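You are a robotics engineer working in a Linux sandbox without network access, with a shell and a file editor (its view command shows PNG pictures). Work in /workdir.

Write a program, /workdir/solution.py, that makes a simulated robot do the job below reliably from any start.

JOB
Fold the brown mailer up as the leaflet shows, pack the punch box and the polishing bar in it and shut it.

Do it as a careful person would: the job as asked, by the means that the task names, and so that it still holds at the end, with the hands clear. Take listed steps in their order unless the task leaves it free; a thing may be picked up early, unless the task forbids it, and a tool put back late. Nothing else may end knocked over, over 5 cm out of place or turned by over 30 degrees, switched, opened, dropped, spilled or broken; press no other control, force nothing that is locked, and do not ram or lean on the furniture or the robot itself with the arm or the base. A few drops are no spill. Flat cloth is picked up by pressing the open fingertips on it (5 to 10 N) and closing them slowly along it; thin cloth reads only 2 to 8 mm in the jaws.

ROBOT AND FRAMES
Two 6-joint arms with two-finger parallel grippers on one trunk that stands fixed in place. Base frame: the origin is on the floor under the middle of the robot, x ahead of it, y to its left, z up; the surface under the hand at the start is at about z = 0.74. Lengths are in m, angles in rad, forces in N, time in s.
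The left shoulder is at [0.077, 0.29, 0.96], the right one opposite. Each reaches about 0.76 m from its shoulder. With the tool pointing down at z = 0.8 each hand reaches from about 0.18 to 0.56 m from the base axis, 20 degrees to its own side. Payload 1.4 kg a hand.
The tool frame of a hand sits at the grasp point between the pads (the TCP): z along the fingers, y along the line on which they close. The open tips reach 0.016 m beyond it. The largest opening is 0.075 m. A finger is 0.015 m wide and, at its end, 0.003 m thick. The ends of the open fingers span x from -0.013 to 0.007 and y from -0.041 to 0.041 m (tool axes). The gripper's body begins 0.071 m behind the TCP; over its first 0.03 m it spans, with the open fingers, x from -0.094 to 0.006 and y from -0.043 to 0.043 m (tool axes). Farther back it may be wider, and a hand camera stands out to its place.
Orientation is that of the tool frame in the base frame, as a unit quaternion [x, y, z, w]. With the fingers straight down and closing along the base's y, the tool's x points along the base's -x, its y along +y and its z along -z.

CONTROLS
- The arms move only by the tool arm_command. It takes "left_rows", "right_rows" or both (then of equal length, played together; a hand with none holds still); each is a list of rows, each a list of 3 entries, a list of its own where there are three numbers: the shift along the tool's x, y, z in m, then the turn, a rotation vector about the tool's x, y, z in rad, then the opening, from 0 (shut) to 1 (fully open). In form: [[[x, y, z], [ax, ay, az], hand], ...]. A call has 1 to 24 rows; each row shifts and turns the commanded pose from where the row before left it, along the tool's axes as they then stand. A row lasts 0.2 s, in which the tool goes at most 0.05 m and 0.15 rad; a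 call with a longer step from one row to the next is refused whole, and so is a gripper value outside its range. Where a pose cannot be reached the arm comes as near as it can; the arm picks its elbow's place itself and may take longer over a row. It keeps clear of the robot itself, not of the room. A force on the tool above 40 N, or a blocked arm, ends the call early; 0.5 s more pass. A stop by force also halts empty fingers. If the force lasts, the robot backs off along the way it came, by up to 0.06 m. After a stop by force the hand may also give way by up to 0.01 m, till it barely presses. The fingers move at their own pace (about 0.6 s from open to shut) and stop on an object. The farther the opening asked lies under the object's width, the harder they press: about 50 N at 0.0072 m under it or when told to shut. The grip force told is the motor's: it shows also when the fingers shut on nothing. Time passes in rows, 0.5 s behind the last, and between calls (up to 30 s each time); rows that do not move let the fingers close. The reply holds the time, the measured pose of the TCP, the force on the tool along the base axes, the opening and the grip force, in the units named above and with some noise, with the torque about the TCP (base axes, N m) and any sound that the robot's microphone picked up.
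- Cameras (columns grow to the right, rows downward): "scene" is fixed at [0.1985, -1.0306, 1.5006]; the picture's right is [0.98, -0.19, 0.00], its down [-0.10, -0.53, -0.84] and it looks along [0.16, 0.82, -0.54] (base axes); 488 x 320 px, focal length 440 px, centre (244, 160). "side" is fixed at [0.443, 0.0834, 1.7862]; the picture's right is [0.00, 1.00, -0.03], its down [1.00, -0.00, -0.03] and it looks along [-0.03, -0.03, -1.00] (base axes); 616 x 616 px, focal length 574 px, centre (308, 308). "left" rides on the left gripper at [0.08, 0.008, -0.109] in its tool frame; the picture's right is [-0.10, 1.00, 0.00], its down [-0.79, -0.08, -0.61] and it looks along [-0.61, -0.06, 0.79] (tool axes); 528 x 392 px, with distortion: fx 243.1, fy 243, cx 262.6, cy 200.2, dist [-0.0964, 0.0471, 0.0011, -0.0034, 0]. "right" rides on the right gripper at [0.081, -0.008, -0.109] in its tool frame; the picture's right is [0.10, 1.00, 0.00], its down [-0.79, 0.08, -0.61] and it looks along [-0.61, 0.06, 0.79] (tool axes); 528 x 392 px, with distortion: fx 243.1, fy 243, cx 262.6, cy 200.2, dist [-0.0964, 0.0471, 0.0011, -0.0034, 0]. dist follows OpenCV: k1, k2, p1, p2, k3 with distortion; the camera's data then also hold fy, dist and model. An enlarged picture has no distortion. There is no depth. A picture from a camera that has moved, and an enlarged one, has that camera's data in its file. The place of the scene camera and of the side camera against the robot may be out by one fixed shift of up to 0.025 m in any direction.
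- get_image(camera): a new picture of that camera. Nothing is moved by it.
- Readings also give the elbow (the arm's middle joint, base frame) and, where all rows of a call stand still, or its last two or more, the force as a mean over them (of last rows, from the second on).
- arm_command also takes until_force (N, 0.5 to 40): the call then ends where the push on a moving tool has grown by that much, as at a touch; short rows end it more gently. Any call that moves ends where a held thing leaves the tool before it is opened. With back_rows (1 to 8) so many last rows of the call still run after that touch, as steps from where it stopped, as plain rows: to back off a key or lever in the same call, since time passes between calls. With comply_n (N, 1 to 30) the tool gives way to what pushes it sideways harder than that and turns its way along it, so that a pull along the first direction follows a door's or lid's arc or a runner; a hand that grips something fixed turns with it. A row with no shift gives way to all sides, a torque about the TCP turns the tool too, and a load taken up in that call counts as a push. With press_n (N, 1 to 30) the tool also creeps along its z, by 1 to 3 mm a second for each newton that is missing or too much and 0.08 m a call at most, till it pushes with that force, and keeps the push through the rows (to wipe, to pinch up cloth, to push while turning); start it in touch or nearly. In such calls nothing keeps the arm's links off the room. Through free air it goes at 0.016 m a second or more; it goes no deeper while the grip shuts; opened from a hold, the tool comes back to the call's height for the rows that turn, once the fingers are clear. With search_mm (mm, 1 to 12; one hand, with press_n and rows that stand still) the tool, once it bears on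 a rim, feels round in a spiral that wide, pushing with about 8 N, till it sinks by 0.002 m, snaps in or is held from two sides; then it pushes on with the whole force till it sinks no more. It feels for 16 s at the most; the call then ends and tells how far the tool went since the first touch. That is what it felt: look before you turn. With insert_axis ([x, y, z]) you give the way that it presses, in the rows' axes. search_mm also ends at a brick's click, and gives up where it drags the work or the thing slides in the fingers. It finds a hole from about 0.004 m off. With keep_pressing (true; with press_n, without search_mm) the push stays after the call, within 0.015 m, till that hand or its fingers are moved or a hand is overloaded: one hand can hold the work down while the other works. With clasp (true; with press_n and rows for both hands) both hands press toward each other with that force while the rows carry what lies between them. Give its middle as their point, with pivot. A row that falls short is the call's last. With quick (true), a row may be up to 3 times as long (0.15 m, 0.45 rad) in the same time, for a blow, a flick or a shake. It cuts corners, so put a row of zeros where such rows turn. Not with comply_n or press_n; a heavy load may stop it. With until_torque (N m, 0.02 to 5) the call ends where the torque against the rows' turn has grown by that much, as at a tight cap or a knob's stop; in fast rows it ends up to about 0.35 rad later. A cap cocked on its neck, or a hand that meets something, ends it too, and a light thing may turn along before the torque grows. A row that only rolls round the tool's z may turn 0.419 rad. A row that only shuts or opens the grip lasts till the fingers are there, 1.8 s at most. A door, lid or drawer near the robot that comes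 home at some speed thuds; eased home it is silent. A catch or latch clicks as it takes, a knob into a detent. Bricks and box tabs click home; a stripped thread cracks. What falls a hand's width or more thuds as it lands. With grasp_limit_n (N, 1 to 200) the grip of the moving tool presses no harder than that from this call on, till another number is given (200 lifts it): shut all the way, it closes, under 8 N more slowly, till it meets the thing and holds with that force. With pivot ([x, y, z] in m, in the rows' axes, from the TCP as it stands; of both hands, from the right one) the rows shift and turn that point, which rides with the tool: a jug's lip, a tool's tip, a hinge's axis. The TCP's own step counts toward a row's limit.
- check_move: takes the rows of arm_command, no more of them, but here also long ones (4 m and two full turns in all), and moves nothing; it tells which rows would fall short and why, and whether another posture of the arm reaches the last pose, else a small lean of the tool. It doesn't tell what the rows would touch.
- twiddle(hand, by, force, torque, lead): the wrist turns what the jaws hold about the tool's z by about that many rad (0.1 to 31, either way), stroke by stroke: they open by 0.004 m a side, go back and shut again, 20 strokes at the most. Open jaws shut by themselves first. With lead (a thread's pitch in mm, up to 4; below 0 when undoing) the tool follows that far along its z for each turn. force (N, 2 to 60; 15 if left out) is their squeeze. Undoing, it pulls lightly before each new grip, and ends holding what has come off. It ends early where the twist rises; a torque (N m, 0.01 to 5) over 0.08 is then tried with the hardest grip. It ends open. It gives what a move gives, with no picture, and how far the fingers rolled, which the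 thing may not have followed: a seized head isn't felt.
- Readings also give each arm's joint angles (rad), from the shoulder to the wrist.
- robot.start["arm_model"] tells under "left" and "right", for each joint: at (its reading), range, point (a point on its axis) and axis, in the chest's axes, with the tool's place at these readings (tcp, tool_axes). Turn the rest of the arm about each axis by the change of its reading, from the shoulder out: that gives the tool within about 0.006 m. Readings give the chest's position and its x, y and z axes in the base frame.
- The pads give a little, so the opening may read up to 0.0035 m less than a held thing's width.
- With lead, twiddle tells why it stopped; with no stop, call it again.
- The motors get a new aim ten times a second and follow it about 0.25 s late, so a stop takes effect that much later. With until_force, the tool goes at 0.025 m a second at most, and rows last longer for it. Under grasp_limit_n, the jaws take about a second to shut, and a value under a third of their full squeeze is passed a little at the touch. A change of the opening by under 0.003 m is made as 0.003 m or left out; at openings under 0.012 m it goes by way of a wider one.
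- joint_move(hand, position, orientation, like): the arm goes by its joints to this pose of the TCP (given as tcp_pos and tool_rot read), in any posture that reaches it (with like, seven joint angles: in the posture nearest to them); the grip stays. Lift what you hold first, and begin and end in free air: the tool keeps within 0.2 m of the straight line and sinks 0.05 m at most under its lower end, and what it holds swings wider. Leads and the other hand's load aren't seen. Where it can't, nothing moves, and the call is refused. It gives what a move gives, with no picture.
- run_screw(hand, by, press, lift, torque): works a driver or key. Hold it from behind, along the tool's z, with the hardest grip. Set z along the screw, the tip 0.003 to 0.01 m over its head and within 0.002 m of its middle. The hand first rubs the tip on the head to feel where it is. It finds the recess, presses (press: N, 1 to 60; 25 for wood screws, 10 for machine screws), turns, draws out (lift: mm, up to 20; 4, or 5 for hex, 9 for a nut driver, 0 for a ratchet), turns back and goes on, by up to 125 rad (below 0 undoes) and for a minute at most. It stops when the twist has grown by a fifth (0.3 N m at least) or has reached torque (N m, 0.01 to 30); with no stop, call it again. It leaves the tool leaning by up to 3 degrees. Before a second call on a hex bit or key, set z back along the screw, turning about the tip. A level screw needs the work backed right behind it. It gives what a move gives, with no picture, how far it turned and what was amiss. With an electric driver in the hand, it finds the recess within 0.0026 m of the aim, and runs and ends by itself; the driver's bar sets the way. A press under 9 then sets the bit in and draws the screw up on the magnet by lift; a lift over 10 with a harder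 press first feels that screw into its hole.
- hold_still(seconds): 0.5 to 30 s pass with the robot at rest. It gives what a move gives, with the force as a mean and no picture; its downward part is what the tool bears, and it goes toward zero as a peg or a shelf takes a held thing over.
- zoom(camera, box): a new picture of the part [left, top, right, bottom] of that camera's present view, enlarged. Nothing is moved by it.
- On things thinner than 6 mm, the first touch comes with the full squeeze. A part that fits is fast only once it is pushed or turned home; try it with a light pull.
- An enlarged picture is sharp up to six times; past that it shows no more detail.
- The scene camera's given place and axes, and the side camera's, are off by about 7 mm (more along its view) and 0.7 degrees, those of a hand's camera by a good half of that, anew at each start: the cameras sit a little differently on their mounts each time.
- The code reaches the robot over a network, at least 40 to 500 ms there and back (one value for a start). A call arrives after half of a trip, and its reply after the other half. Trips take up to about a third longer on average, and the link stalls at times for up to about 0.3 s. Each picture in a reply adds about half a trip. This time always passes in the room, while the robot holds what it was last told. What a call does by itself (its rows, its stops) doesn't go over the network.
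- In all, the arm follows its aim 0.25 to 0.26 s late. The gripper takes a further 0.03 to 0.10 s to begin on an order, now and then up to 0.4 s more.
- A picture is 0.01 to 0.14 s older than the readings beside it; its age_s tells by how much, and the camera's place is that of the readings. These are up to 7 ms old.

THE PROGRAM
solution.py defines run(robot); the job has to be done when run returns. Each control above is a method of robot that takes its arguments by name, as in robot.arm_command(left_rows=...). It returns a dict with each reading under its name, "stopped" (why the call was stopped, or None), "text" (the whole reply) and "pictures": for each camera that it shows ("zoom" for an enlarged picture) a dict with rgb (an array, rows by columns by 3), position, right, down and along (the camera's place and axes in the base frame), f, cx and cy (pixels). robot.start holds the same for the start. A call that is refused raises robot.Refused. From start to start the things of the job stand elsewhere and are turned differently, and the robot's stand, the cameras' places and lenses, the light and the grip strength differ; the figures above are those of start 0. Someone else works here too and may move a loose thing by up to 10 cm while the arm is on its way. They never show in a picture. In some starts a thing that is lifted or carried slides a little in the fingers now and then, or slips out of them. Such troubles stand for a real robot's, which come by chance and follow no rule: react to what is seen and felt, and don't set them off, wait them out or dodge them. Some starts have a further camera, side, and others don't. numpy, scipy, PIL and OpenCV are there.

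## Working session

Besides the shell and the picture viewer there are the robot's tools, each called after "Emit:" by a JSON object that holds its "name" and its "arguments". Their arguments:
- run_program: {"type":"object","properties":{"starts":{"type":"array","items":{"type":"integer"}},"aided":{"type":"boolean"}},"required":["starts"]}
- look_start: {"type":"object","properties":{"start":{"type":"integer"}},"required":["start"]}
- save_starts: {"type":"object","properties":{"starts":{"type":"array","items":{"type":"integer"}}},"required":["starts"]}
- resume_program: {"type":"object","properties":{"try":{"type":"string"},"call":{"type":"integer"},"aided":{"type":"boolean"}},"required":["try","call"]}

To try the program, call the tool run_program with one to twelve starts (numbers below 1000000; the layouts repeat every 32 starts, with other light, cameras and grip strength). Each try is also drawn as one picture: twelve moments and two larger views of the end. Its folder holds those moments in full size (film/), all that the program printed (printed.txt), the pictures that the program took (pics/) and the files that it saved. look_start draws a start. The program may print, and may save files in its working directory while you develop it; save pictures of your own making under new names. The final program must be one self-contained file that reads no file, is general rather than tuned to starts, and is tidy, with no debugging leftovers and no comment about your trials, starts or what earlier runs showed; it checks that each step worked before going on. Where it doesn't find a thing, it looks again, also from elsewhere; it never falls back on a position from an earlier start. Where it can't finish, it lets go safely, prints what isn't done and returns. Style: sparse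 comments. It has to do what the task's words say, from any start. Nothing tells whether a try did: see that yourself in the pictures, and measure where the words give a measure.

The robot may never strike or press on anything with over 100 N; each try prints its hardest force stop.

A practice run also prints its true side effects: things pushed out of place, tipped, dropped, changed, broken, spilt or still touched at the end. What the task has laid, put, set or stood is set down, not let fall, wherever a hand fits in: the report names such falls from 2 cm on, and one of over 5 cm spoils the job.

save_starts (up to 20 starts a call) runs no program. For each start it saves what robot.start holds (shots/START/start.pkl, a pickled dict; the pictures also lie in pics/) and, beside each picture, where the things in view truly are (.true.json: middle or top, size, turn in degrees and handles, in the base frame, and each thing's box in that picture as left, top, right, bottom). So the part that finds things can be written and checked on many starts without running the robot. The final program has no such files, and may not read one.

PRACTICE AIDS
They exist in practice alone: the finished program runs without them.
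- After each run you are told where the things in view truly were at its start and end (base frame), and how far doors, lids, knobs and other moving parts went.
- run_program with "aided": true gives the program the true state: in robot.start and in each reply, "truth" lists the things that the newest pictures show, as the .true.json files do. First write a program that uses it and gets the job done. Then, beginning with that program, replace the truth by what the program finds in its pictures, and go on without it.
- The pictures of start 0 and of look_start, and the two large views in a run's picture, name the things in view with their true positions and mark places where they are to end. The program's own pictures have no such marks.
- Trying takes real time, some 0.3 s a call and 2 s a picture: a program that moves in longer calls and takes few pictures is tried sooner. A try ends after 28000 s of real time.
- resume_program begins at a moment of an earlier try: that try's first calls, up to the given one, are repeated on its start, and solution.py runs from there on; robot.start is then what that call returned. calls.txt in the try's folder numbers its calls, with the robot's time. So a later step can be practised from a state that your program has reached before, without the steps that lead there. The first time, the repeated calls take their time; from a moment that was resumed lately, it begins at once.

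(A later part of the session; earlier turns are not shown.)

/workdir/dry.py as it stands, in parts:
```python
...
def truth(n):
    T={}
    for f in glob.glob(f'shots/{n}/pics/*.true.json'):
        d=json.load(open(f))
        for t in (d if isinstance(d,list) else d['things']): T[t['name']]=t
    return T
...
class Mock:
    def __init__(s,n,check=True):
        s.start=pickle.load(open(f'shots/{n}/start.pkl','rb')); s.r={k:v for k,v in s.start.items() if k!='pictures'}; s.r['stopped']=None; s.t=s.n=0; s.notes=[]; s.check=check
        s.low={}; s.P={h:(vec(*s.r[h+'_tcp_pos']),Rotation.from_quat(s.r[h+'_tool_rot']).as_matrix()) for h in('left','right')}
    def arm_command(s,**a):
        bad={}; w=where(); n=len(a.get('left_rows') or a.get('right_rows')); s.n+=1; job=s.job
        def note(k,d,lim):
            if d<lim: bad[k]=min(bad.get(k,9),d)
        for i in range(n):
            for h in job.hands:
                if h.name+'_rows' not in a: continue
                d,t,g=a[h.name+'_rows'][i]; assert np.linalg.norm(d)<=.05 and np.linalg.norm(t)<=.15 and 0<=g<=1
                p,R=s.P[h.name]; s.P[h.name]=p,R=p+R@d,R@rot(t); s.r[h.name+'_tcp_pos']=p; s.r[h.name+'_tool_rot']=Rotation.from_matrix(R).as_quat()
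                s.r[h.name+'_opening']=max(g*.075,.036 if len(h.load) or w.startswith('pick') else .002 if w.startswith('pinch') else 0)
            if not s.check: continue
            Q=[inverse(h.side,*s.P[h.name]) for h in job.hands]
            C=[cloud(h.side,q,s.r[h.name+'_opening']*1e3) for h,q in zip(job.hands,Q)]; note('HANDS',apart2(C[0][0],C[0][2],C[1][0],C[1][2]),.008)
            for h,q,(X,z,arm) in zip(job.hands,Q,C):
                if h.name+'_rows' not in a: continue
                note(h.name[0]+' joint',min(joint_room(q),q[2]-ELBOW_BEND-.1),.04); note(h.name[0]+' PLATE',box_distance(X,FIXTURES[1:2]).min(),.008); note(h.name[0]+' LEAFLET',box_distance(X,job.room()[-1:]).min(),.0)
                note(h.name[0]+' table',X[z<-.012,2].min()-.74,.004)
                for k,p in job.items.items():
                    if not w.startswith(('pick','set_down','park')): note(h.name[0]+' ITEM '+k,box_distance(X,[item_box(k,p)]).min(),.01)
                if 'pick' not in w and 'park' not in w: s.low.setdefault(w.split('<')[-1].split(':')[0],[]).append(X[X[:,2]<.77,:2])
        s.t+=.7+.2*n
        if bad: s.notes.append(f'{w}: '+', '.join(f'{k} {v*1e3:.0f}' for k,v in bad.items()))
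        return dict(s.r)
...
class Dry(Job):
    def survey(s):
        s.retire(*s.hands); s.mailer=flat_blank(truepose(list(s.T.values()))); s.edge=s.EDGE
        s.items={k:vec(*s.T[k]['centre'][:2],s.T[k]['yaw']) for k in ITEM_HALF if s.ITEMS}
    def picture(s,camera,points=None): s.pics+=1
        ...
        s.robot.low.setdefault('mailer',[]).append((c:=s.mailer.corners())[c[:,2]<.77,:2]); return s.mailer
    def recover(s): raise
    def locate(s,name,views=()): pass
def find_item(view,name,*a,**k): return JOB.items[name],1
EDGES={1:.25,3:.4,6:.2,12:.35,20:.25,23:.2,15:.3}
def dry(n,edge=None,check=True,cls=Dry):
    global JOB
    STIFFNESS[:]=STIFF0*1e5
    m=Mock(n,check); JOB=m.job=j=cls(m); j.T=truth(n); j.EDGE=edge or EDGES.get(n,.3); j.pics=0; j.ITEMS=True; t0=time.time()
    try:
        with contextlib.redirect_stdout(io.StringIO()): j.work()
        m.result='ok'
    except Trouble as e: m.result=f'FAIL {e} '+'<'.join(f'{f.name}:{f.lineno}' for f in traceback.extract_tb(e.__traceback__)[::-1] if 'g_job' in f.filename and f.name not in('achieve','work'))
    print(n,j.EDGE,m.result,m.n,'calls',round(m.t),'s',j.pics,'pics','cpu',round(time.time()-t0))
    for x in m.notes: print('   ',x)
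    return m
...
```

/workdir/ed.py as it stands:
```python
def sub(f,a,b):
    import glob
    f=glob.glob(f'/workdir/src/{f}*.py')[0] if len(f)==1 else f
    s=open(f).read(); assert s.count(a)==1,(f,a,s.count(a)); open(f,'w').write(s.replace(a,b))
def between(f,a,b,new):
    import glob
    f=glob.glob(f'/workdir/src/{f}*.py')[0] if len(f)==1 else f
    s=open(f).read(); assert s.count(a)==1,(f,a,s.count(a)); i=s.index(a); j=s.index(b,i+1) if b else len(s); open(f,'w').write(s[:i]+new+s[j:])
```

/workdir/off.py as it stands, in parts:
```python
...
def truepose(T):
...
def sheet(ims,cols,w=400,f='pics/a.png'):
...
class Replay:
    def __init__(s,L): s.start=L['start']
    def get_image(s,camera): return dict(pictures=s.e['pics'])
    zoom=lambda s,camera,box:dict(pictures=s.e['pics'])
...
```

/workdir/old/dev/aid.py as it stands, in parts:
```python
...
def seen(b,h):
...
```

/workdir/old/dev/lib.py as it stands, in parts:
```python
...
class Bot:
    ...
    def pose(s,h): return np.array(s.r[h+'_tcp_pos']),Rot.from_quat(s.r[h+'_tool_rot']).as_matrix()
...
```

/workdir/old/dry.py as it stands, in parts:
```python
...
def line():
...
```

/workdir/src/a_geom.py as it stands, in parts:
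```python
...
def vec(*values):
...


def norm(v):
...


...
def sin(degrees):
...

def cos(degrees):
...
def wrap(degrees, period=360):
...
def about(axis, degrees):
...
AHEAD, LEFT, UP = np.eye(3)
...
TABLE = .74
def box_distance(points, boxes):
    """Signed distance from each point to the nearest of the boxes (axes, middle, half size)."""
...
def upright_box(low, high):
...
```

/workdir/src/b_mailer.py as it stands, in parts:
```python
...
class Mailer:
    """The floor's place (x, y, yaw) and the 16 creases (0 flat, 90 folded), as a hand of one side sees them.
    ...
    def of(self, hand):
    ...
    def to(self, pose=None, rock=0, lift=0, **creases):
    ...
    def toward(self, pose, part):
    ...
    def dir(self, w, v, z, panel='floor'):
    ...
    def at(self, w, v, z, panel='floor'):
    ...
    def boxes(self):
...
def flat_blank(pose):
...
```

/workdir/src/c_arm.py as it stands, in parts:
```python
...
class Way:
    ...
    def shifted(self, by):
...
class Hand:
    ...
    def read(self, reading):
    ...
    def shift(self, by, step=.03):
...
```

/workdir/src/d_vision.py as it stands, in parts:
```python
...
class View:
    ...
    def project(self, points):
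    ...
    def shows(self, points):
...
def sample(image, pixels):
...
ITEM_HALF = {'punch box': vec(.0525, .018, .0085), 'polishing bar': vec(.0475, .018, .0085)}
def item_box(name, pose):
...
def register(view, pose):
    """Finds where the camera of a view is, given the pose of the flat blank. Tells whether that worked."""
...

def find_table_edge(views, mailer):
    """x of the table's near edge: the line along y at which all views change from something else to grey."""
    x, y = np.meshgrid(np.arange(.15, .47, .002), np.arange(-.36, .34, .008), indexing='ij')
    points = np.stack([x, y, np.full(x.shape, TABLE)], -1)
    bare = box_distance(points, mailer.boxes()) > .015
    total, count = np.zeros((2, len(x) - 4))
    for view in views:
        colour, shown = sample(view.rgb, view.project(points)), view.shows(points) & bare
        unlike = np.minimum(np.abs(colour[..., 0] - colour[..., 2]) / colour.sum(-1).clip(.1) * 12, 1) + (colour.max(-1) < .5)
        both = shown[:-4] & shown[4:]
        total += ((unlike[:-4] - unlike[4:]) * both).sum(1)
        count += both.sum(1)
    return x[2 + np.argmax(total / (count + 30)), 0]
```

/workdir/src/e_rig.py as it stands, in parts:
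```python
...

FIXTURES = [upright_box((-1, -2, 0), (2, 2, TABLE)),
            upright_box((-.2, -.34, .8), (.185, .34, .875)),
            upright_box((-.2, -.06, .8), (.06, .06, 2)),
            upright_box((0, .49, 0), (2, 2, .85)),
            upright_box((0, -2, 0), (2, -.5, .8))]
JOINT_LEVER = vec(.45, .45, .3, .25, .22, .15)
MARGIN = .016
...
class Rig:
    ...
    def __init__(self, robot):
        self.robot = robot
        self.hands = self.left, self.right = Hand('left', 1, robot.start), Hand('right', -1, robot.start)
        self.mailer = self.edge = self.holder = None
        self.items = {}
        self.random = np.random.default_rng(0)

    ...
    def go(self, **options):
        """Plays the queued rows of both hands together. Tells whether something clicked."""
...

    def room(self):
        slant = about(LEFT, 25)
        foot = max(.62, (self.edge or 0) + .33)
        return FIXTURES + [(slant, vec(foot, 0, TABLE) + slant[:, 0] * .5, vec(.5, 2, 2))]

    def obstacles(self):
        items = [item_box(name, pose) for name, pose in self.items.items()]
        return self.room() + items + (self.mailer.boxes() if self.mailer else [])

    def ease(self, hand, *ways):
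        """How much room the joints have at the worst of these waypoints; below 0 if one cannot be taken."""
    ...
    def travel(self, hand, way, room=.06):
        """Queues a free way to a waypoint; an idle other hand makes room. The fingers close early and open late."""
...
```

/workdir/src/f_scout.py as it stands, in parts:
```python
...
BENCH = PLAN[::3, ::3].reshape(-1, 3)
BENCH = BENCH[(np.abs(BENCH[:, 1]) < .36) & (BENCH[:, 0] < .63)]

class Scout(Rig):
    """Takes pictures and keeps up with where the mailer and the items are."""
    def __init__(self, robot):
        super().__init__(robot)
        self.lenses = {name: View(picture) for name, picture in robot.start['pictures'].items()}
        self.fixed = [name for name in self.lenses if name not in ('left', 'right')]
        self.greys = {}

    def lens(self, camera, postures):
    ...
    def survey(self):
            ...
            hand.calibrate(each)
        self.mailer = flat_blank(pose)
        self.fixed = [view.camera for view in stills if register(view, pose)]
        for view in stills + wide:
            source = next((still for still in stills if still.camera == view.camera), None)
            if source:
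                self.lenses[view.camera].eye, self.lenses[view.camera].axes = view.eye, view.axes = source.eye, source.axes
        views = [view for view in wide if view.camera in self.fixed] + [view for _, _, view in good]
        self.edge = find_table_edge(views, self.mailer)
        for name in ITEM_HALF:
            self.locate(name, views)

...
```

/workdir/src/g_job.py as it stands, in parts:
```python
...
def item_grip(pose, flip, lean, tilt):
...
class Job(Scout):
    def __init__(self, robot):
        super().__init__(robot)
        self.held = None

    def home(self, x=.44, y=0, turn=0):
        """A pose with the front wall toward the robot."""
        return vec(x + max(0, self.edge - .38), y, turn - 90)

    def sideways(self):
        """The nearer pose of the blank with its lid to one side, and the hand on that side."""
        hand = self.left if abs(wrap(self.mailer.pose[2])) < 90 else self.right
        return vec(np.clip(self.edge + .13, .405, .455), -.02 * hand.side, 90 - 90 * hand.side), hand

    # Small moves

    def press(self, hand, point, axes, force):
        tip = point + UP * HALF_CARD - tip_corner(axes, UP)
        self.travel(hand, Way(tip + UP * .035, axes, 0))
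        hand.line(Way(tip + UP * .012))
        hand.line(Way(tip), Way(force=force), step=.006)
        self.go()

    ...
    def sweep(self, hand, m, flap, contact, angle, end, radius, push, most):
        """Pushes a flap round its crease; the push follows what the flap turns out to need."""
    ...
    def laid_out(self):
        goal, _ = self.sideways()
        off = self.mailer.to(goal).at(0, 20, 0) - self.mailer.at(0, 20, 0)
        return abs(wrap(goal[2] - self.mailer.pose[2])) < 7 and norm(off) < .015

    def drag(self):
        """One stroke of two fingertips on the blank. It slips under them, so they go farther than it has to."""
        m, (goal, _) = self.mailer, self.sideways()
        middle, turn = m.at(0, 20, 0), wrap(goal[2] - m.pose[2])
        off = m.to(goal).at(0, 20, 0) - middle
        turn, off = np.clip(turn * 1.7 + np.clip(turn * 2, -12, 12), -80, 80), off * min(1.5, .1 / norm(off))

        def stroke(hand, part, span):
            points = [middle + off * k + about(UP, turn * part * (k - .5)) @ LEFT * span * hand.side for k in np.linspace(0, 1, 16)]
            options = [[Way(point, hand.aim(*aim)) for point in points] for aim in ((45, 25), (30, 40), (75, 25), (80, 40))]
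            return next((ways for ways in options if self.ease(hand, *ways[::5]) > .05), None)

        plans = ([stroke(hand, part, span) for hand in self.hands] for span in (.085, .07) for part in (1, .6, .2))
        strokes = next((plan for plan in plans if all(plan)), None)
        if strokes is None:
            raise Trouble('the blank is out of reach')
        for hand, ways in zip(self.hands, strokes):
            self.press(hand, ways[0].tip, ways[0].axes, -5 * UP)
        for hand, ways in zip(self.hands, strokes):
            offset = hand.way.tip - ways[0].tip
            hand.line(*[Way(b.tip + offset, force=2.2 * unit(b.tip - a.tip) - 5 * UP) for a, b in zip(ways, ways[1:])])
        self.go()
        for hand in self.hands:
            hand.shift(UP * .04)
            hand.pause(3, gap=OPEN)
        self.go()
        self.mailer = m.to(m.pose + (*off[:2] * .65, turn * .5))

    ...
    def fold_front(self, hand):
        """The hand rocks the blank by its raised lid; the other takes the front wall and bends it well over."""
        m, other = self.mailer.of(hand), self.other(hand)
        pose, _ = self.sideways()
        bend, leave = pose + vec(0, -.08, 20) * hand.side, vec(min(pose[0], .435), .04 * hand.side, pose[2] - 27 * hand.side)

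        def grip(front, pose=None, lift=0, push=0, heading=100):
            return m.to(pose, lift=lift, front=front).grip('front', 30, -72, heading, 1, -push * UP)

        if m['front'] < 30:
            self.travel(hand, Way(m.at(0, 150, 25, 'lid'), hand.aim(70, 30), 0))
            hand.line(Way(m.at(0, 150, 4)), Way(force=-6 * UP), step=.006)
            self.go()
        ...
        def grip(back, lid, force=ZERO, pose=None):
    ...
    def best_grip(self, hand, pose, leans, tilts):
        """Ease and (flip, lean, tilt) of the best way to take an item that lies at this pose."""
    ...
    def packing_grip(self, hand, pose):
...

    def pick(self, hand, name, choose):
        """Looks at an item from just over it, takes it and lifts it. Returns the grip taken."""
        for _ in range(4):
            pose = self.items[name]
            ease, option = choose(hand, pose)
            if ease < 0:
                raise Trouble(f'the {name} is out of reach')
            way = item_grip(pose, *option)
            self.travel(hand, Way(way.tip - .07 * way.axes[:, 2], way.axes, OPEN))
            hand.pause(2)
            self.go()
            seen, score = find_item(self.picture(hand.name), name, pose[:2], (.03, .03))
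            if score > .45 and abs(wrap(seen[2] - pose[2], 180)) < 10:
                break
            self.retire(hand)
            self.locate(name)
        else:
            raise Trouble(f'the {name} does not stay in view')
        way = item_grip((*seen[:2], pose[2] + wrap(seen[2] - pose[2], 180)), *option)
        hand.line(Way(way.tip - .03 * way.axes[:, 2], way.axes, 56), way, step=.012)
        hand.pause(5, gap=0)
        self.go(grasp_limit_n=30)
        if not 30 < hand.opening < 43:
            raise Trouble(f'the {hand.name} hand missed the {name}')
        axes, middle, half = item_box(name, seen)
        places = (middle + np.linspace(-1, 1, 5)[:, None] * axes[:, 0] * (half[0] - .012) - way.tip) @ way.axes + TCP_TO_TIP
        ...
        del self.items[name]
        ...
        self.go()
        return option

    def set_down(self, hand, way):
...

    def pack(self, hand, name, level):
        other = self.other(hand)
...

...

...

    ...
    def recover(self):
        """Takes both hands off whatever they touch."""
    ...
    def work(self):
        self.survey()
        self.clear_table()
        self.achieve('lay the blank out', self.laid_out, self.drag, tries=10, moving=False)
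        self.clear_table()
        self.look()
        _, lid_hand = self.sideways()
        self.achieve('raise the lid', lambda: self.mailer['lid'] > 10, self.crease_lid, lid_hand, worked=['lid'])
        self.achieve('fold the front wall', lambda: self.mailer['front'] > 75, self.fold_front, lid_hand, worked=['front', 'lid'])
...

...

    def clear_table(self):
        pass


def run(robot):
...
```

View /workdir/pics/a.png

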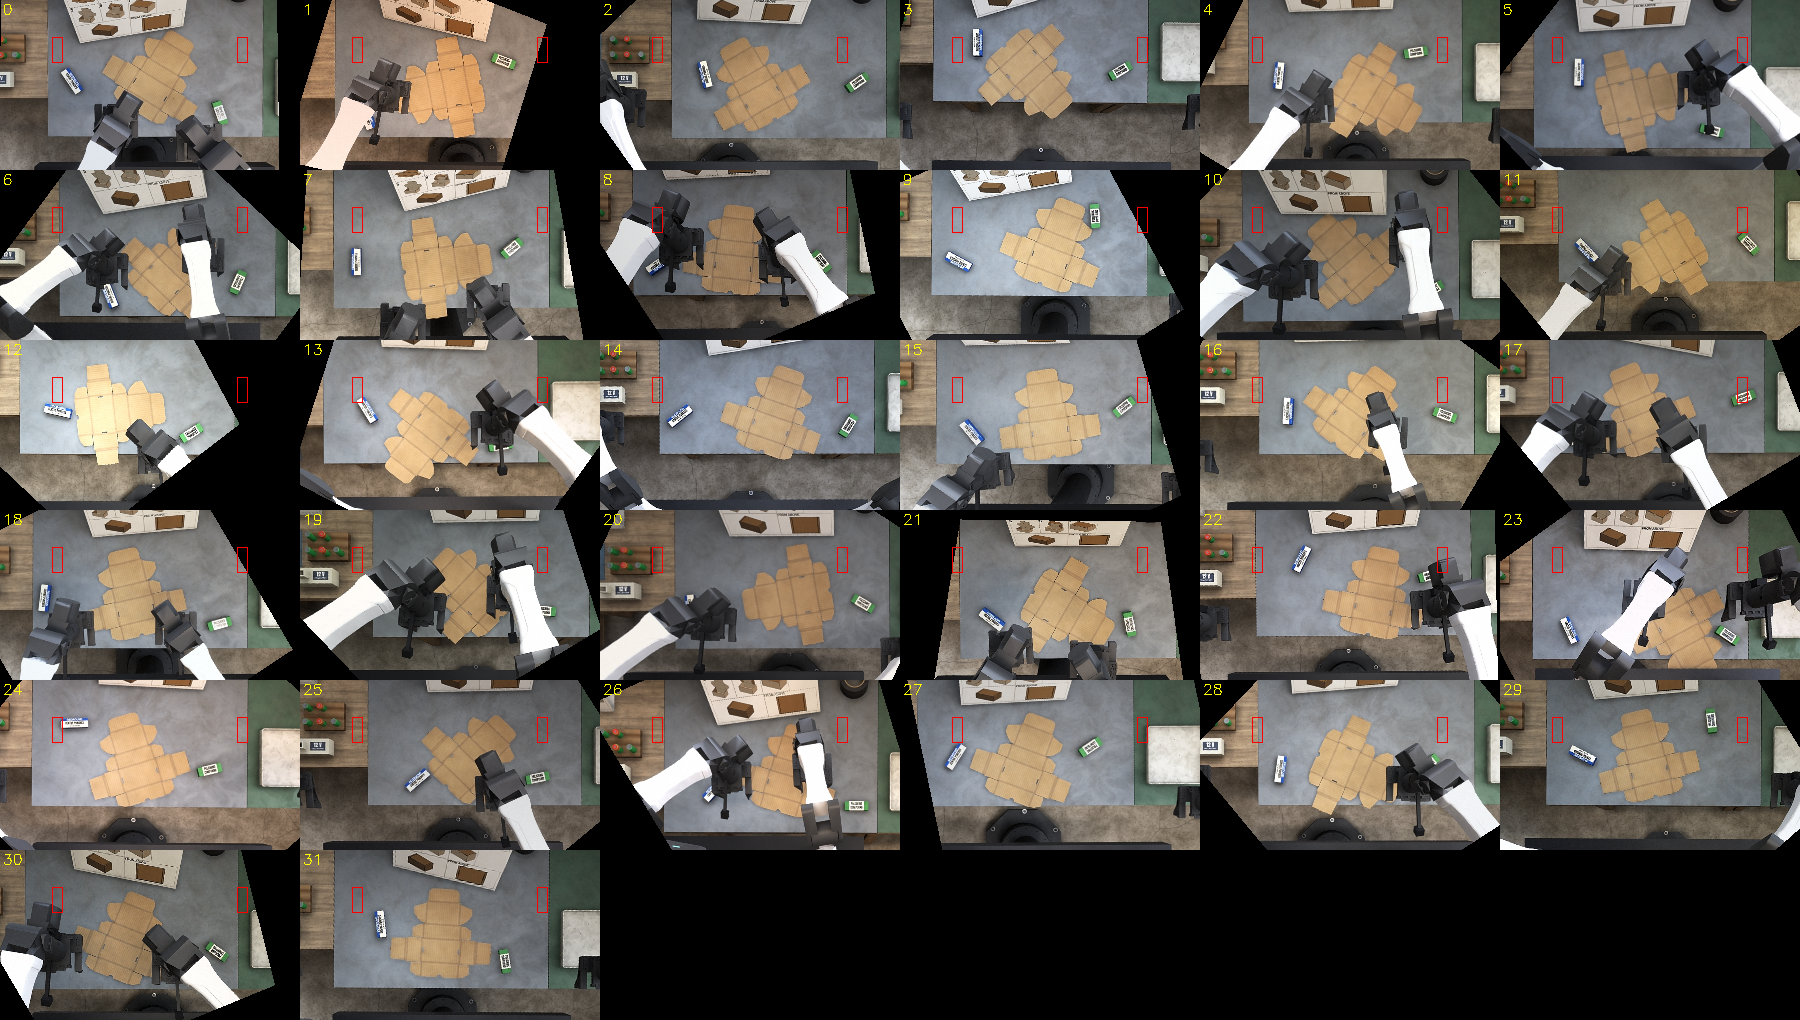

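```bash
cd /workdir; python3 - <<'E'
from ed import *
between('d','def find_table_edge',None,'''def find_table_edge(views, mailer, way, span, across):
    """Where the grey top ends along a direction, within a span: the line at which the views turn another colour."""
    steps = np.arange(*span, .002)
    points = steps[:, None, None] * way + np.arange(*across, .008)[:, None] * (1 - np.abs(way) - UP) + UP * TABLE
    bare = box_distance(points, mailer.boxes()) > .015
    total, count = np.zeros((2, len(steps) - 4))
    for view in views:
        colour, shown = sample(view.rgb, view.project(points)), view.shows(points) & bare
        unlike = np.minimum(np.ptp(colour, axis=-1) / colour.sum(-1).clip(.1) * 12, 1) + (colour.max(-1) < .5)
        both = shown[:-4] & shown[4:]
        total += ((unlike[4:] - unlike[:-4]) * both).sum(1)
        count += both.sum(1)
    change = total / (count + 30)
    return steps[2 + np.argmax(change >= min(.35, change.max() * .9))]


''')
sub('f','''        self.edge = find_table_edge(views, self.mailer)
''','''        self.edge = -find_table_edge(views, self.mailer, -AHEAD, (-.46, -.15), (-.3, .3))
        self.widths = {hand: find_table_edge(views, self.mailer, LEFT * hand.side, (.26, .58), (self.edge + .02, .7))
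                       for hand in self.hands}
''')
sub('f',"        self.greys = {}\n","        self.greys, self.widths = {}, {}\n")
sub('f',"np.abs(BENCH[:, 1]) < .36","np.abs(BENCH[:, 1]) < .33")
E
cat > t.py <<'E'
exec(open('off.py').read())
import json
ims=[]; E={}
x,y=np.meshgrid(np.arange(.8,.12,-.004),np.arange(.6,-.6,-.004),indexing='ij'); P=np.stack([x,y,x*0+.74],-1)
for n in range(32):
    st=pickle.load(open(f'shots/{n}/start.pkl','rb')); T={}
    for f in glob.glob(f'shots/{n}/pics/*.true.json'):
        d=json.load(open(f))
        for t in (d if isinstance(d,list) else d['things']): T[t['name']]=t
    r=Scout(Replay(dict(start=st))); r.robot.e=dict(pics=st['pictures']); pose=truepose(list(T.values())); r.mailer=M=flat_blank(pose)
    V=[r.picture(c) for c in('side','scene','left','right')]; ok=[register(v,pose) for v in V]; views=[v for v,o in zip(V,ok) if o] or V[:1]
    e=-find_table_edge(views,M,-AHEAD,(-.46,-.15),(-.3,.3)); w=[find_table_edge(views,M,LEFT*s,(.26,.58),(e+.02,.7)) for s in(1,-1)]; E[n]=e,*w
    print(n,np.array(ok)*1,np.round([e,*w,sum(w)],3).tolist(),end=' | ')
    v=V[0]; im=(sample(v.rgb,v.project(P))*120*v.shows(P)[...,None])[...,::-1].clip(0,255).astype('u1').copy()
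    cv2.rectangle(im,(int((.6-w[0])/.004),-1),(int((.6+w[1])/.004),int((.8-e)/.004)),(0,0,255)); cv2.putText(im,str(n),(2,14),0,.5,(0,255,255),1); ims.append(im)
sheet(ims,6,250); pickle.dump(E,open('edges.pkl','wb'))
E
python3 t.py
```

```text
0 [1 1 1 1] [0.254, 0.414, 0.442, 0.856] | 1 [1 1 1 1] [0.254, 0.462, 0.394, 0.856] | 2 [1 1 1 1] [0.254, 0.314, 0.542, 0.856] | 3 [1 1 0 1] [0.404, 0.464, 0.392, 0.856] | 4 [1 1 1 1] [0.304, 0.414, 0.442, 0.856] | 5 [1 1 0 1] [0.202, 0.466, 0.394, 0.86] | 6 [1 1 1 1] [0.204, 0.364, 0.492, 0.856] | 7 [1 1 1 1] [0.254, 0.464, 0.392, 0.856] | 8 [1 1 1 1] [0.304, 0.464, 0.392, 0.856] | 9 [1 1 1 1] [0.304, 0.464, 0.392, 0.856] | 10 [1 1 1 1] [0.204, 0.414, 0.444, 0.858] | 11 [1 1 1 1] [0.354, 0.364, 0.492, 0.856] | 12 [1 1 0 1] [0.354, 0.514, 0.342, 0.856] | 13 [1 1 1 1] [0.304, 0.514, 0.342, 0.856] | 14 [1 1 1 1] [0.354, 0.364, 0.492, 0.856] | 15 [1 1 1 1] [0.304, 0.464, 0.392, 0.856] | 16 [1 1 1 1] [0.354, 0.364, 0.492, 0.856] | 17 [1 1 1 1] [0.354, 0.414, 0.442, 0.856] | 18 [1 1 1 1] [0.254, 0.464, 0.394, 0.858] | 19 [1 1 1 1] [0.304, 0.312, 0.542, 0.854] | 20 [1 1 1 1] [0.254, 0.314, 0.544, 0.858] | 21 [1 1 1 1] [0.204, 0.364, 0.496, 0.86] | 22 [1 1 1 1] [0.304, 0.362, 0.494, 0.856] | 23 [1 1 1 1] [0.204, 0.46, 0.394, 0.854] | 24 [1 1 1 1] [0.304, 0.464, 0.394, 0.858] | 25 [1 1 1 1] [0.304, 0.314, 0.542, 0.856] | 26 [1 1 1 1] [0.204, 0.364, 0.492, 0.856] | 27 [1 1 1 1] [0.304, 0.514, 0.342, 0.856] | 28 [1 1 1 1] [0.304, 0.364, 0.496, 0.86] | 29 [1 1 1 1] [0.304, 0.414, 0.442, 0.856] | 30 [1 1 1 1] [0.254, 0.516, 0.342, 0.858] | 31 [1 1 1 1] [0.254, 0.464, 0.392, 0.856] | 
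```

View /workdir/pics/a.png

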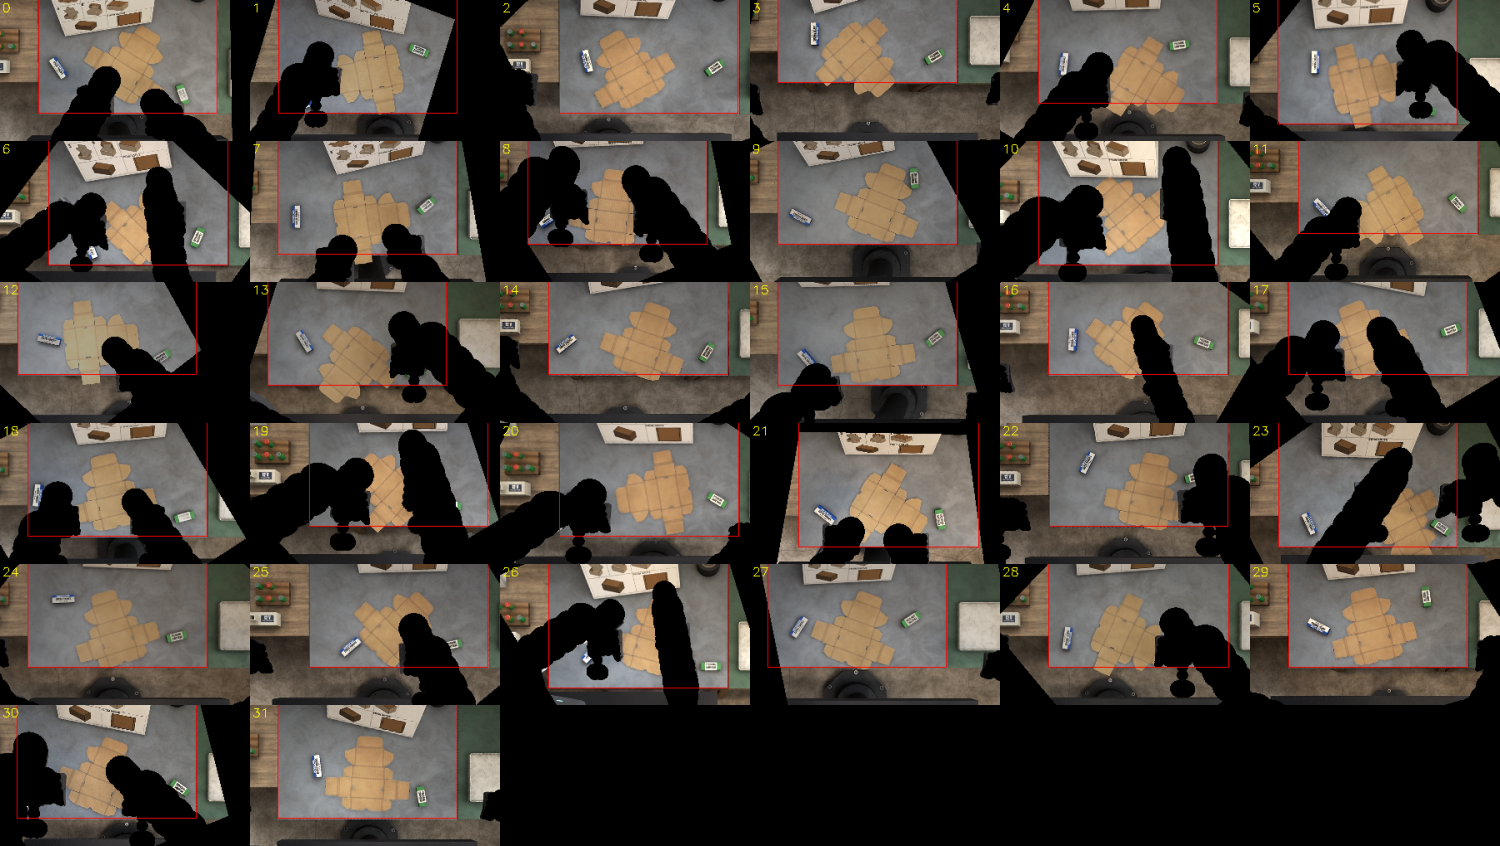

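```bash
cd /workdir; python3 - <<'E'
from ed import *
sub('d',"steps[2 + np.argmax(change >=","steps[4 + np.argmax(change >=")
between('e','FIXTURES = [','JOINT_LEVER','''FIXTURES = [upright_box((-1, -2, 0), (2, 2, TABLE)),
            upright_box((-.2, -.34, .8), (.185, .34, .875)),
            upright_box((-.2, -.06, .8), (.06, .06, 2))]
''')
between('e','    def room(self):','    def obstacles','''    def leaflet(self):
        """x beyond which the leaflet may stand."""
        return max(.625, (self.edge or 0) + .39)

    def room(self):
        slant = about(LEFT, 25)
        return FIXTURES + [upright_box((.3, self.widths[self.left] + .09, 0), (2, 2, .82)),
                           upright_box((.2, -2, 0), (2, -self.widths[self.right] - .08, .79)),
                           (slant, vec(self.leaflet(), 0, TABLE) + slant[:, 0] * .5, vec(.5, 2, 2))]

''')
sub('e',"        self.items = {}\n","        self.items, self.widths = {}, {hand: .31 for hand in self.hands}\n")
sub('f',"        self.greys, self.widths = {}, {}\n","        self.greys = {}\n")
sub('dry.py',"s.edge=s.EDGE\n","s.edge=s.EDGE; s.widths={s.left:s.W[0]+.004,s.right:s.W[1]+.004}\n")
sub('dry.py',"EDGES={1:.25,3:.4,6:.2,12:.35,20:.25,23:.2,15:.3}","EDGES=pickle.load(open('edges.pkl','rb'))")
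sub('dry.py',"j.EDGE=edge or EDGES.get(n,.3);","j.EDGE=edge or round(EDGES[n][0]-.004,2); j.W=EDGES[n][1:];")
sub('dry.py',"X[X[:,2]<.77,:2]","X[X[:,2]<.766,:2]")
sub('dry.py',"box_distance(X,job.room()[-1:])","box_distance(X,job.room()[-3:])")
E
cat > t.py <<'E'
__name__='x'; exec(open('dry.py').read())
class D2(Dry):
    def survey(s):
        Dry.survey(s); s.items={'punch box':vec(.65,.3,0),'polishing bar':vec(.65,-.3,0)}; s.mailer=flat_blank(s.sideways()[0])
m=dry(15,.3,cls=D2)
for k,pose in(('crease_lid',(.43,-.02,0)),('fold_front',(.43,-.02,0)),('fold_back',(.43,.04,-27)),('fold_ears',(.44,0,-90)),('fold_side',(.44,0,-90))):
    M=Mailer([*pose]+[0]*16,1); X=np.vstack(m.low[k]); X=(X-pose[:2])@np.array([M.dir(1,0,0)[:2],M.dir(0,1,0)[:2]]).T*1e3
    if k in('fold_ears','fold_side'): X[:,0]=np.abs(X[:,0])
    X=X[norm(X)>150]; out=[]
    for a in range(-300,360,30):
        Y=X[(X[:,1]>=a)&(X[:,1]<a+30)]
        if len(Y): out.append(f'v{a}: {Y[:,0].min():.0f}..{Y[:,0].max():.0f}')
    print(k,out)
E
python3 t.py
```

```text
15 0.3 ok 187 calls 569 s 86 pics cpu 11
crease_lid ['v240: -28..5']
fold_front ['v-240: 30..59', 'v-210: 8..59', 'v-180: 10..59', 'v-150: 19..59', 'v120: 3..3', 'v150: -6..7']
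fold_back ['v-180: -130..-130', 'v-90: -187..-187', 'v-30: -150..-150', 'v0: -151..-151', 'v210: -15..161', 'v240: -13..186', 'v270: 11..186', 'v300: 62..65']
fold_ears ['v0: 151..177', 'v30: 159..190', 'v60: 128..129']
fold_side ['v30: 184..309', 'v60: 202..308', 'v90: 269..306', 'v120: 267..303']
```

```bash
cd /workdir; python3 - <<'E'
from ed import *
between('g','''    def sideways(self):''','''    # Small moves''','''    def stations(self):
        """Poses with the lid toward the lid hand: to begin, to fold the front wall and to fold the back wall."""
        x, side = np.clip(self.edge + .13, .405, .455), self.lid_hand.side
        return [vec(x, y * side, 90 + turn * side) for x, y, turn in ((x, -.02, -90), (x, -.1, -70), (min(x, .435), .04, -117))]

''')
sub('g',"        self.held = None\n","        self.held = self.lid_hand = None\n")
sub('g',"        goal, _ = self.sideways()\n","        goal = self.stations()[0]\n")
sub('g',"m, (goal, _) = self.mailer, self.sideways()","m, goal = self.mailer, self.stations()[0]")
between('g',"        pose, _ = self.sideways()\n","\n        def grip(front, pose=None, lift","        _, bend, leave = self.stations()\n")
sub('g',"        _, lid_hand = self.sideways()\n","")
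s=open('src/g_job.py').read().replace(", lid_hand, worked",", self.lid_hand, worked"); open('src/g_job.py','w').write(s)
sub('g',"        self.survey()\n","        self.survey()\n        self.lid_hand = self.left if abs(wrap(self.mailer.pose[2])) < 90 else self.right\n")
sub('g','''
    def clear_table(self):
        pass
''','')
sub('g','''    def pack(self, hand, name, level):''','''    def needed(self):
        """Boxes round the table space that the mailer and the hands will sweep."""
        start, bend, leave = self.stations()
        boxes, last = [], self.mailer.to(front=self.mailer['front'])
        for goal, creases in (start, {}), (bend, {'front': 90}), (leave, {}), (self.home(), {'back': 90}):
            moved = [last.to(last.toward(goal, part), **creases) for part in np.linspace(0, 1, 7)]
            boxes += [box for mailer in moved for box in mailer.boxes()]
            last = moved[-1]
        zones = [(self.lid_hand, start, (35, -170), (40, 75)), (self.lid_hand, start, (-10, 255), (40, 30)),
                 (self.lid_hand, leave, (85, 255), (105, 50))] + [(hand, self.home(), (245, 88), (67, 62)) for hand in self.hands]
        for hand, pose, middle, half in zones:
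            m = flat_blank(pose).of(hand)
            boxes.append((m.axes[0], m.at(*middle, 0), vec(*half, 20) / 1e3))
        return boxes

    def spare(self, name, poses, boxes):
        """How far an item at each of the poses is from the boxes."""
        rim = vec(*[(x, y, -.8) for x in np.linspace(-1, 1, 5) for y in (-1, 1)]) * ITEM_HALF[name]
        rims = np.array([middle + rim @ axes.T for axes, middle, _ in (item_box(name, pose) for pose in poses)])
        return np.min([box_distance(rims, boxes[k:k + 40]).min(1) for k in range(0, len(boxes), 40)], 0)

    def park(self, hand, name, boxes):
        """Lays an item down clear of the boxes, turned so that it can be packed from there."""
        low, high = (self.edge - .005, .15), (self.leaflet(), self.widths[hand] - .004)
        poses = vec(*itertools.product(np.arange(.23, .68, .015), np.arange(.2, .48, .015), range(-90, 90, 30)))
        extent = np.abs(np.stack([cos(poses[:, 2]), sin(poses[:, 2])], 1))
        extent = extent * ITEM_HALF[name][0] + extent[:, ::-1] * ITEM_HALF[name][1]
        poses = poses[((poses[:, :2] - extent > low) & (poses[:, :2] + extent < high)).all(1)] * (1, hand.side, 1)
        worth = np.minimum(self.spare(name, poses, boxes), .03) - .04 * norm(poses[:, :2] - self.items[name][:2])
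        pose, (flip, lean, tilt) = self.pick(hand, name, self.any_grip)
        for goal in [*poses[np.argsort(-worth)[:300]], pose]:
            ways = [item_grip(goal, turn, lean, tilt / 2) for turn in (flip, flip + 180)]
            way = max(ways, key=lambda way: self.ease(hand, way, way.shifted(UP * .05)))
            if goal is pose or self.ease(hand, way, way.shifted(UP * .05)) > .03 and self.packing_grip(hand, goal)[0] > .3:
                break
        self.travel(hand, replace(way, gap=0).shifted(UP * .03))
        hand.line(way.shifted(UP * .01))
        self.set_down(hand, way)
        self.items[name] = goal
        hand.shift(UP * .05)
        self.go()

    def clear_table(self):
        for hand, name in zip(self.hands, ITEM_HALF):
            boxes = self.needed()
            if self.spare(name, [self.items[name]], boxes)[0] < .008 or self.packing_grip(hand, self.items[name])[0] < .25:
                self.park(hand, name, boxes)

    def pack(self, hand, name, level):''')
sub('g','''    def pick(self, hand, name, choose):
        """Looks at an item from just over it, takes it and lifts it. Returns the grip taken."""''','''    def any_grip(self, hand, pose):
        return self.best_grip(hand, pose, (20, 5, 32, 42), (0, -7, 7, -14, 14))

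    def pick(self, hand, name, choose):
        """Looks at an item from just over it, takes it and lifts it. Returns where it lay and the grip taken."""''')
sub('g',"        way = item_grip((*seen[:2], pose[2] + wrap(seen[2] - pose[2], 180)), *option)\n","        seen[2] = pose[2] + wrap(seen[2] - pose[2], 180)\n        way = item_grip(seen, *option)\n")
sub('g',"        return option\n","        return seen, option\n")
sub('dry.py',"return JOB.items[name],1","return JOB.items[name].copy(),1")
sub('dry.py',"    def recover(s): raise\n","""    def recover(s): raise
    def park(s,hand,name,boxes):
        a=s.items[name]; Job.park(s,hand,name,boxes); b=s.items[name]; s.robot.notes.append(f'park {name[:3]} {a}->{b} spare {s.spare(name,[b],boxes)[0]*1e3:.0f}')
""")
E
(Q=1 python3 dry.py $(seq 0 15) > a.txt 2>&1 &  Q=1 python3 dry.py $(seq 16 31) > b.txt 2>&1; wait); cat a.txt b.txt | sed 's/  */ /g' | awk '/^[0-9]/{printf "\n"} {printf "%s", $0}'
```

```text
0 0.25 ok 210 calls 632 s 96 pics cpu 9 park pun [ 0.47 0.32 -146. ]->[0.47 0.37 0. ] spare 35 park pol [ 0.35 -0.27 19. ]->[ 0.27 -0.28 -90. ] spare 31
1 0.25 ok 204 calls 615 s 92 pics cpu 9 park pun [ 0.34 0.34 -161. ]->[ 0.3 0.38 60. ] spare 33 park pol [ 0.56 -0.21 -111. ]->[ 0.56 -0.37 0. ] spare 35
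2 0.25 ok 214 calls 641 s 96 pics cpu 8 park pun [ 0.5 0.19 14. ]->[ 0.27 0.25 -90. ] spare 5 park pun [ 0.27 0.25 -90. ]->[ 0.27 0.25 -90. ] spare 5
3 0.4 ok 209 calls 626 s 96 pics cpu 9 park pun [ 0.63 0.29 -179. ]->[ 0.66 0.34 -30. ] spare 31 park pol [ 0.53 -0.28 -59. ]->[ 0.62 -0.37 0. ] spare 31
4 0.3 ok 204 calls 616 s 92 pics cpu 9 park pun [ 0.49 0.29 -6. ]->[0.48 0.37 0. ] spare 35 park pol [ 0.58 -0.26 -81. ]->[ 0.6 -0.37 30. ] spare 37
5 0.2 ok 208 calls 618 s 96 pics cpu 9 park pun [ 0.5 0.29 179. ]->[0.5 0.37 0. ] spare 35 park pol [ 0.27 -0.24 76. ]->[ 0.24 -0.26 60. ] spare 32
6 0.2 ok 208 calls 623 s 96 pics cpu 8 park pun [ 0.28 0.16 22. ]->[ 0.27 0.29 -90. ] spare 34 park pol [ 0.33 -0.35 156. ]->[ 0.3 -0.38 -60. ] spare 33
7 0.25 ok 200 calls 607 s 91 pics cpu 8 park pol [ 0.49 -0.24 -50. ]->[ 0.59 -0.37 0. ] spare 31
8 0.3 ok 204 calls 613 s 95 pics cpu 8 park pol [ 0.43 -0.29 -141. ]->[ 0.62 -0.37 0. ] spare 33
9 0.3 ok 205 calls 615 s 95 pics cpu 8 park pol [ 0.62 -0.19 4. ]->[ 0.62 -0.35 30. ] spare 31
10 0.2 ok 205 calls 626 s 95 pics cpu 8 park pun [ 0.35 0.27 -157. ]->[ 0.27 0.29 -90. ] spare 37
11 0.35 ok 210 calls 637 s 96 pics cpu 8 park pun [ 0.47 0.25 44. ]->[ 0.6 0.32 -30. ] spare 5 park pun [ 0.6 0.32 -30. ]->[ 0.6 0.32 -30. ] spare 5
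12 0.35 ok 219 calls 649 s 101 pics cpu 9 park pun [ 0.52 0.36 -102. ]->[0.51 0.37 0. ] spare 35 park pol [ 0.43 -0.17 123. ]->[ 0.41 -0.2 30. ] spare -1 park pol [ 0.41 -0.2 30. ]->[ 0.41 -0.2 30. ] spare -1
13 0.3 ok 209 calls 634 s 96 pics cpu 8 park pun [ 0.51 0.34 -148. ]->[ 0.53 0.4 -30. ] spare 36 park pol [ 0.37 -0.19 99. ]->[ 0.39 -0.32 0. ] spare 24
14 0.35 ok 208 calls 632 s 96 pics cpu 8 park pun [ 0.5 0.28 -52. ]->[ 0.41 0.32 30. ] spare 15 park pol [ 0.46 -0.39 148. ]->[ 0.47 -0.43 30. ] spare 33
15 0.3 ok 210 calls 646 s 96 pics cpu 9 park pun [ 0.43 0.32 -140. ]->[ 0.5 0.41 -30. ] spare 36 park pol [ 0.53 -0.29 -51. ]->[ 0.53 -0.37 0. ] spare 35
16 0.35 ok 211 calls 629 s 96 pics cpu 9 park pun [ 0.52 0.25 177. ]->[ 0.41 0.32 30. ] spare 15 park pol [ 0.51 -0.38 -110. ]->[ 0.53 -0.4 30. ] spare 34
17 0.35 ok 207 calls 630 s 96 pics cpu 9 park pun [ 0.43 0.3 -24. ]->[0.57 0.4 0. ] spare 35 park pol [ 0.57 -0.36 110. ]->[ 0.56 -0.37 0. ] spare 35
18 0.25 ok 204 calls 628 s 95 pics cpu 8 park pol [ 0.35 -0.28 -74. ]->[ 0.35 -0.34 30. ] spare 31
19 0.3 ok 209 calls 618 s 96 pics cpu 8 park pun [ 0.38 0.14 132. ]->[ 0.38 0.2 -30. ] spare -1 park pun [ 0.38 0.2 -30. ]->[ 0.38 0.2 -30. ] spare -1
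20 0.25 ok 218 calls 650 s 100 pics cpu 8 park pun [0.41 0.25 5. ]->[ 0.27 0.25 -90. ] spare 5 park pun [ 0.27 0.25 -90. ]->[ 0.27 0.25 -90. ] spare 5
21 0.2 ok 207 calls 634 s 92 pics cpu 9 park pun [ 0.36 0.24 -128. ]->[ 0.27 0.29 -90. ] spare 34 park pol [ 0.34 -0.31 11. ]->[ 0.27 -0.32 -90. ] spare 36
22 0.3 ok 209 calls 630 s 96 pics cpu 9 park pun [ 0.61 0.18 -27. ]->[ 0.36 0.32 30. ] spare 27 park pol [ 0.54 -0.33 105. ]->[ 0.57 -0.38 30. ] spare 33
23 0.2 ok 209 calls 634 s 96 pics cpu 9 park pun [ 0.31 0.32 -155. ]->[ 0.3 0.32 60. ] spare 32 park pol [ 0.29 -0.31 -124. ]->[ 0.26 -0.35 30. ] spare 19
24 0.3 ok 209 calls 629 s 96 pics cpu 9 park pun [ 0.63 0.3 -88. ]->[ 0.63 0.35 -30. ] spare 38 park pol [ 0.45 -0.24 -76. ]->[ 0.41 -0.34 -30. ] spare 31
25 0.3 ok 214 calls 638 s 97 pics cpu 9 park pun [ 0.4 0.12 -49. ]->[0.39 0.29 0. ] spare 7 park pol [ 0.41 -0.36 -78. ]->[ 0.35 -0.41 -60. ] spare 31 park pun [0.39 0.29 0. ]->[0.39 0.29 0. ] spare 7
26 0.2 ok 211 calls 637 s 99 pics cpu 8 park pun [ 0.37 0.16 -42. ]->[ 0.27 0.29 -90. ] spare 34
27 0.3 ok 205 calls 629 s 95 pics cpu 8 park pol [ 0.53 -0.17 124. ]->[ 0.32 -0.28 -90. ] spare 19
28 0.3 ok 203 calls 615 s 92 pics cpu 9 park pun [ 0.44 0.28 172. ]->[ 0.36 0.32 30. ] spare 27 park pol [ 0.46 -0.3 -50. ]->[ 0.5 -0.41 30. ] spare 36
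29 0.3 ok 208 calls 630 s 96 pics cpu 8 park pun [ 0.5 0.27 63. ]->[0.56 0.4 0. ] spare 30 park pol [ 0.64 -0.24 7. ]->[ 0.63 -0.35 30. ] spare 38
30 0.25 ok 204 calls 617 s 95 pics cpu 7 park pol [ 0.4 -0.26 54. ]->[ 0.27 -0.28 -90. ] spare 31
31 0.25 ok 210 calls 632 s 96 pics cpu 8 park pun [0.51 0.28 7. ]->[0.5 0.37 0. ] spare 35 park pol [ 0.36 -0.22 -171. ]->[ 0.27 -0.28 -90. ] spare 31
```

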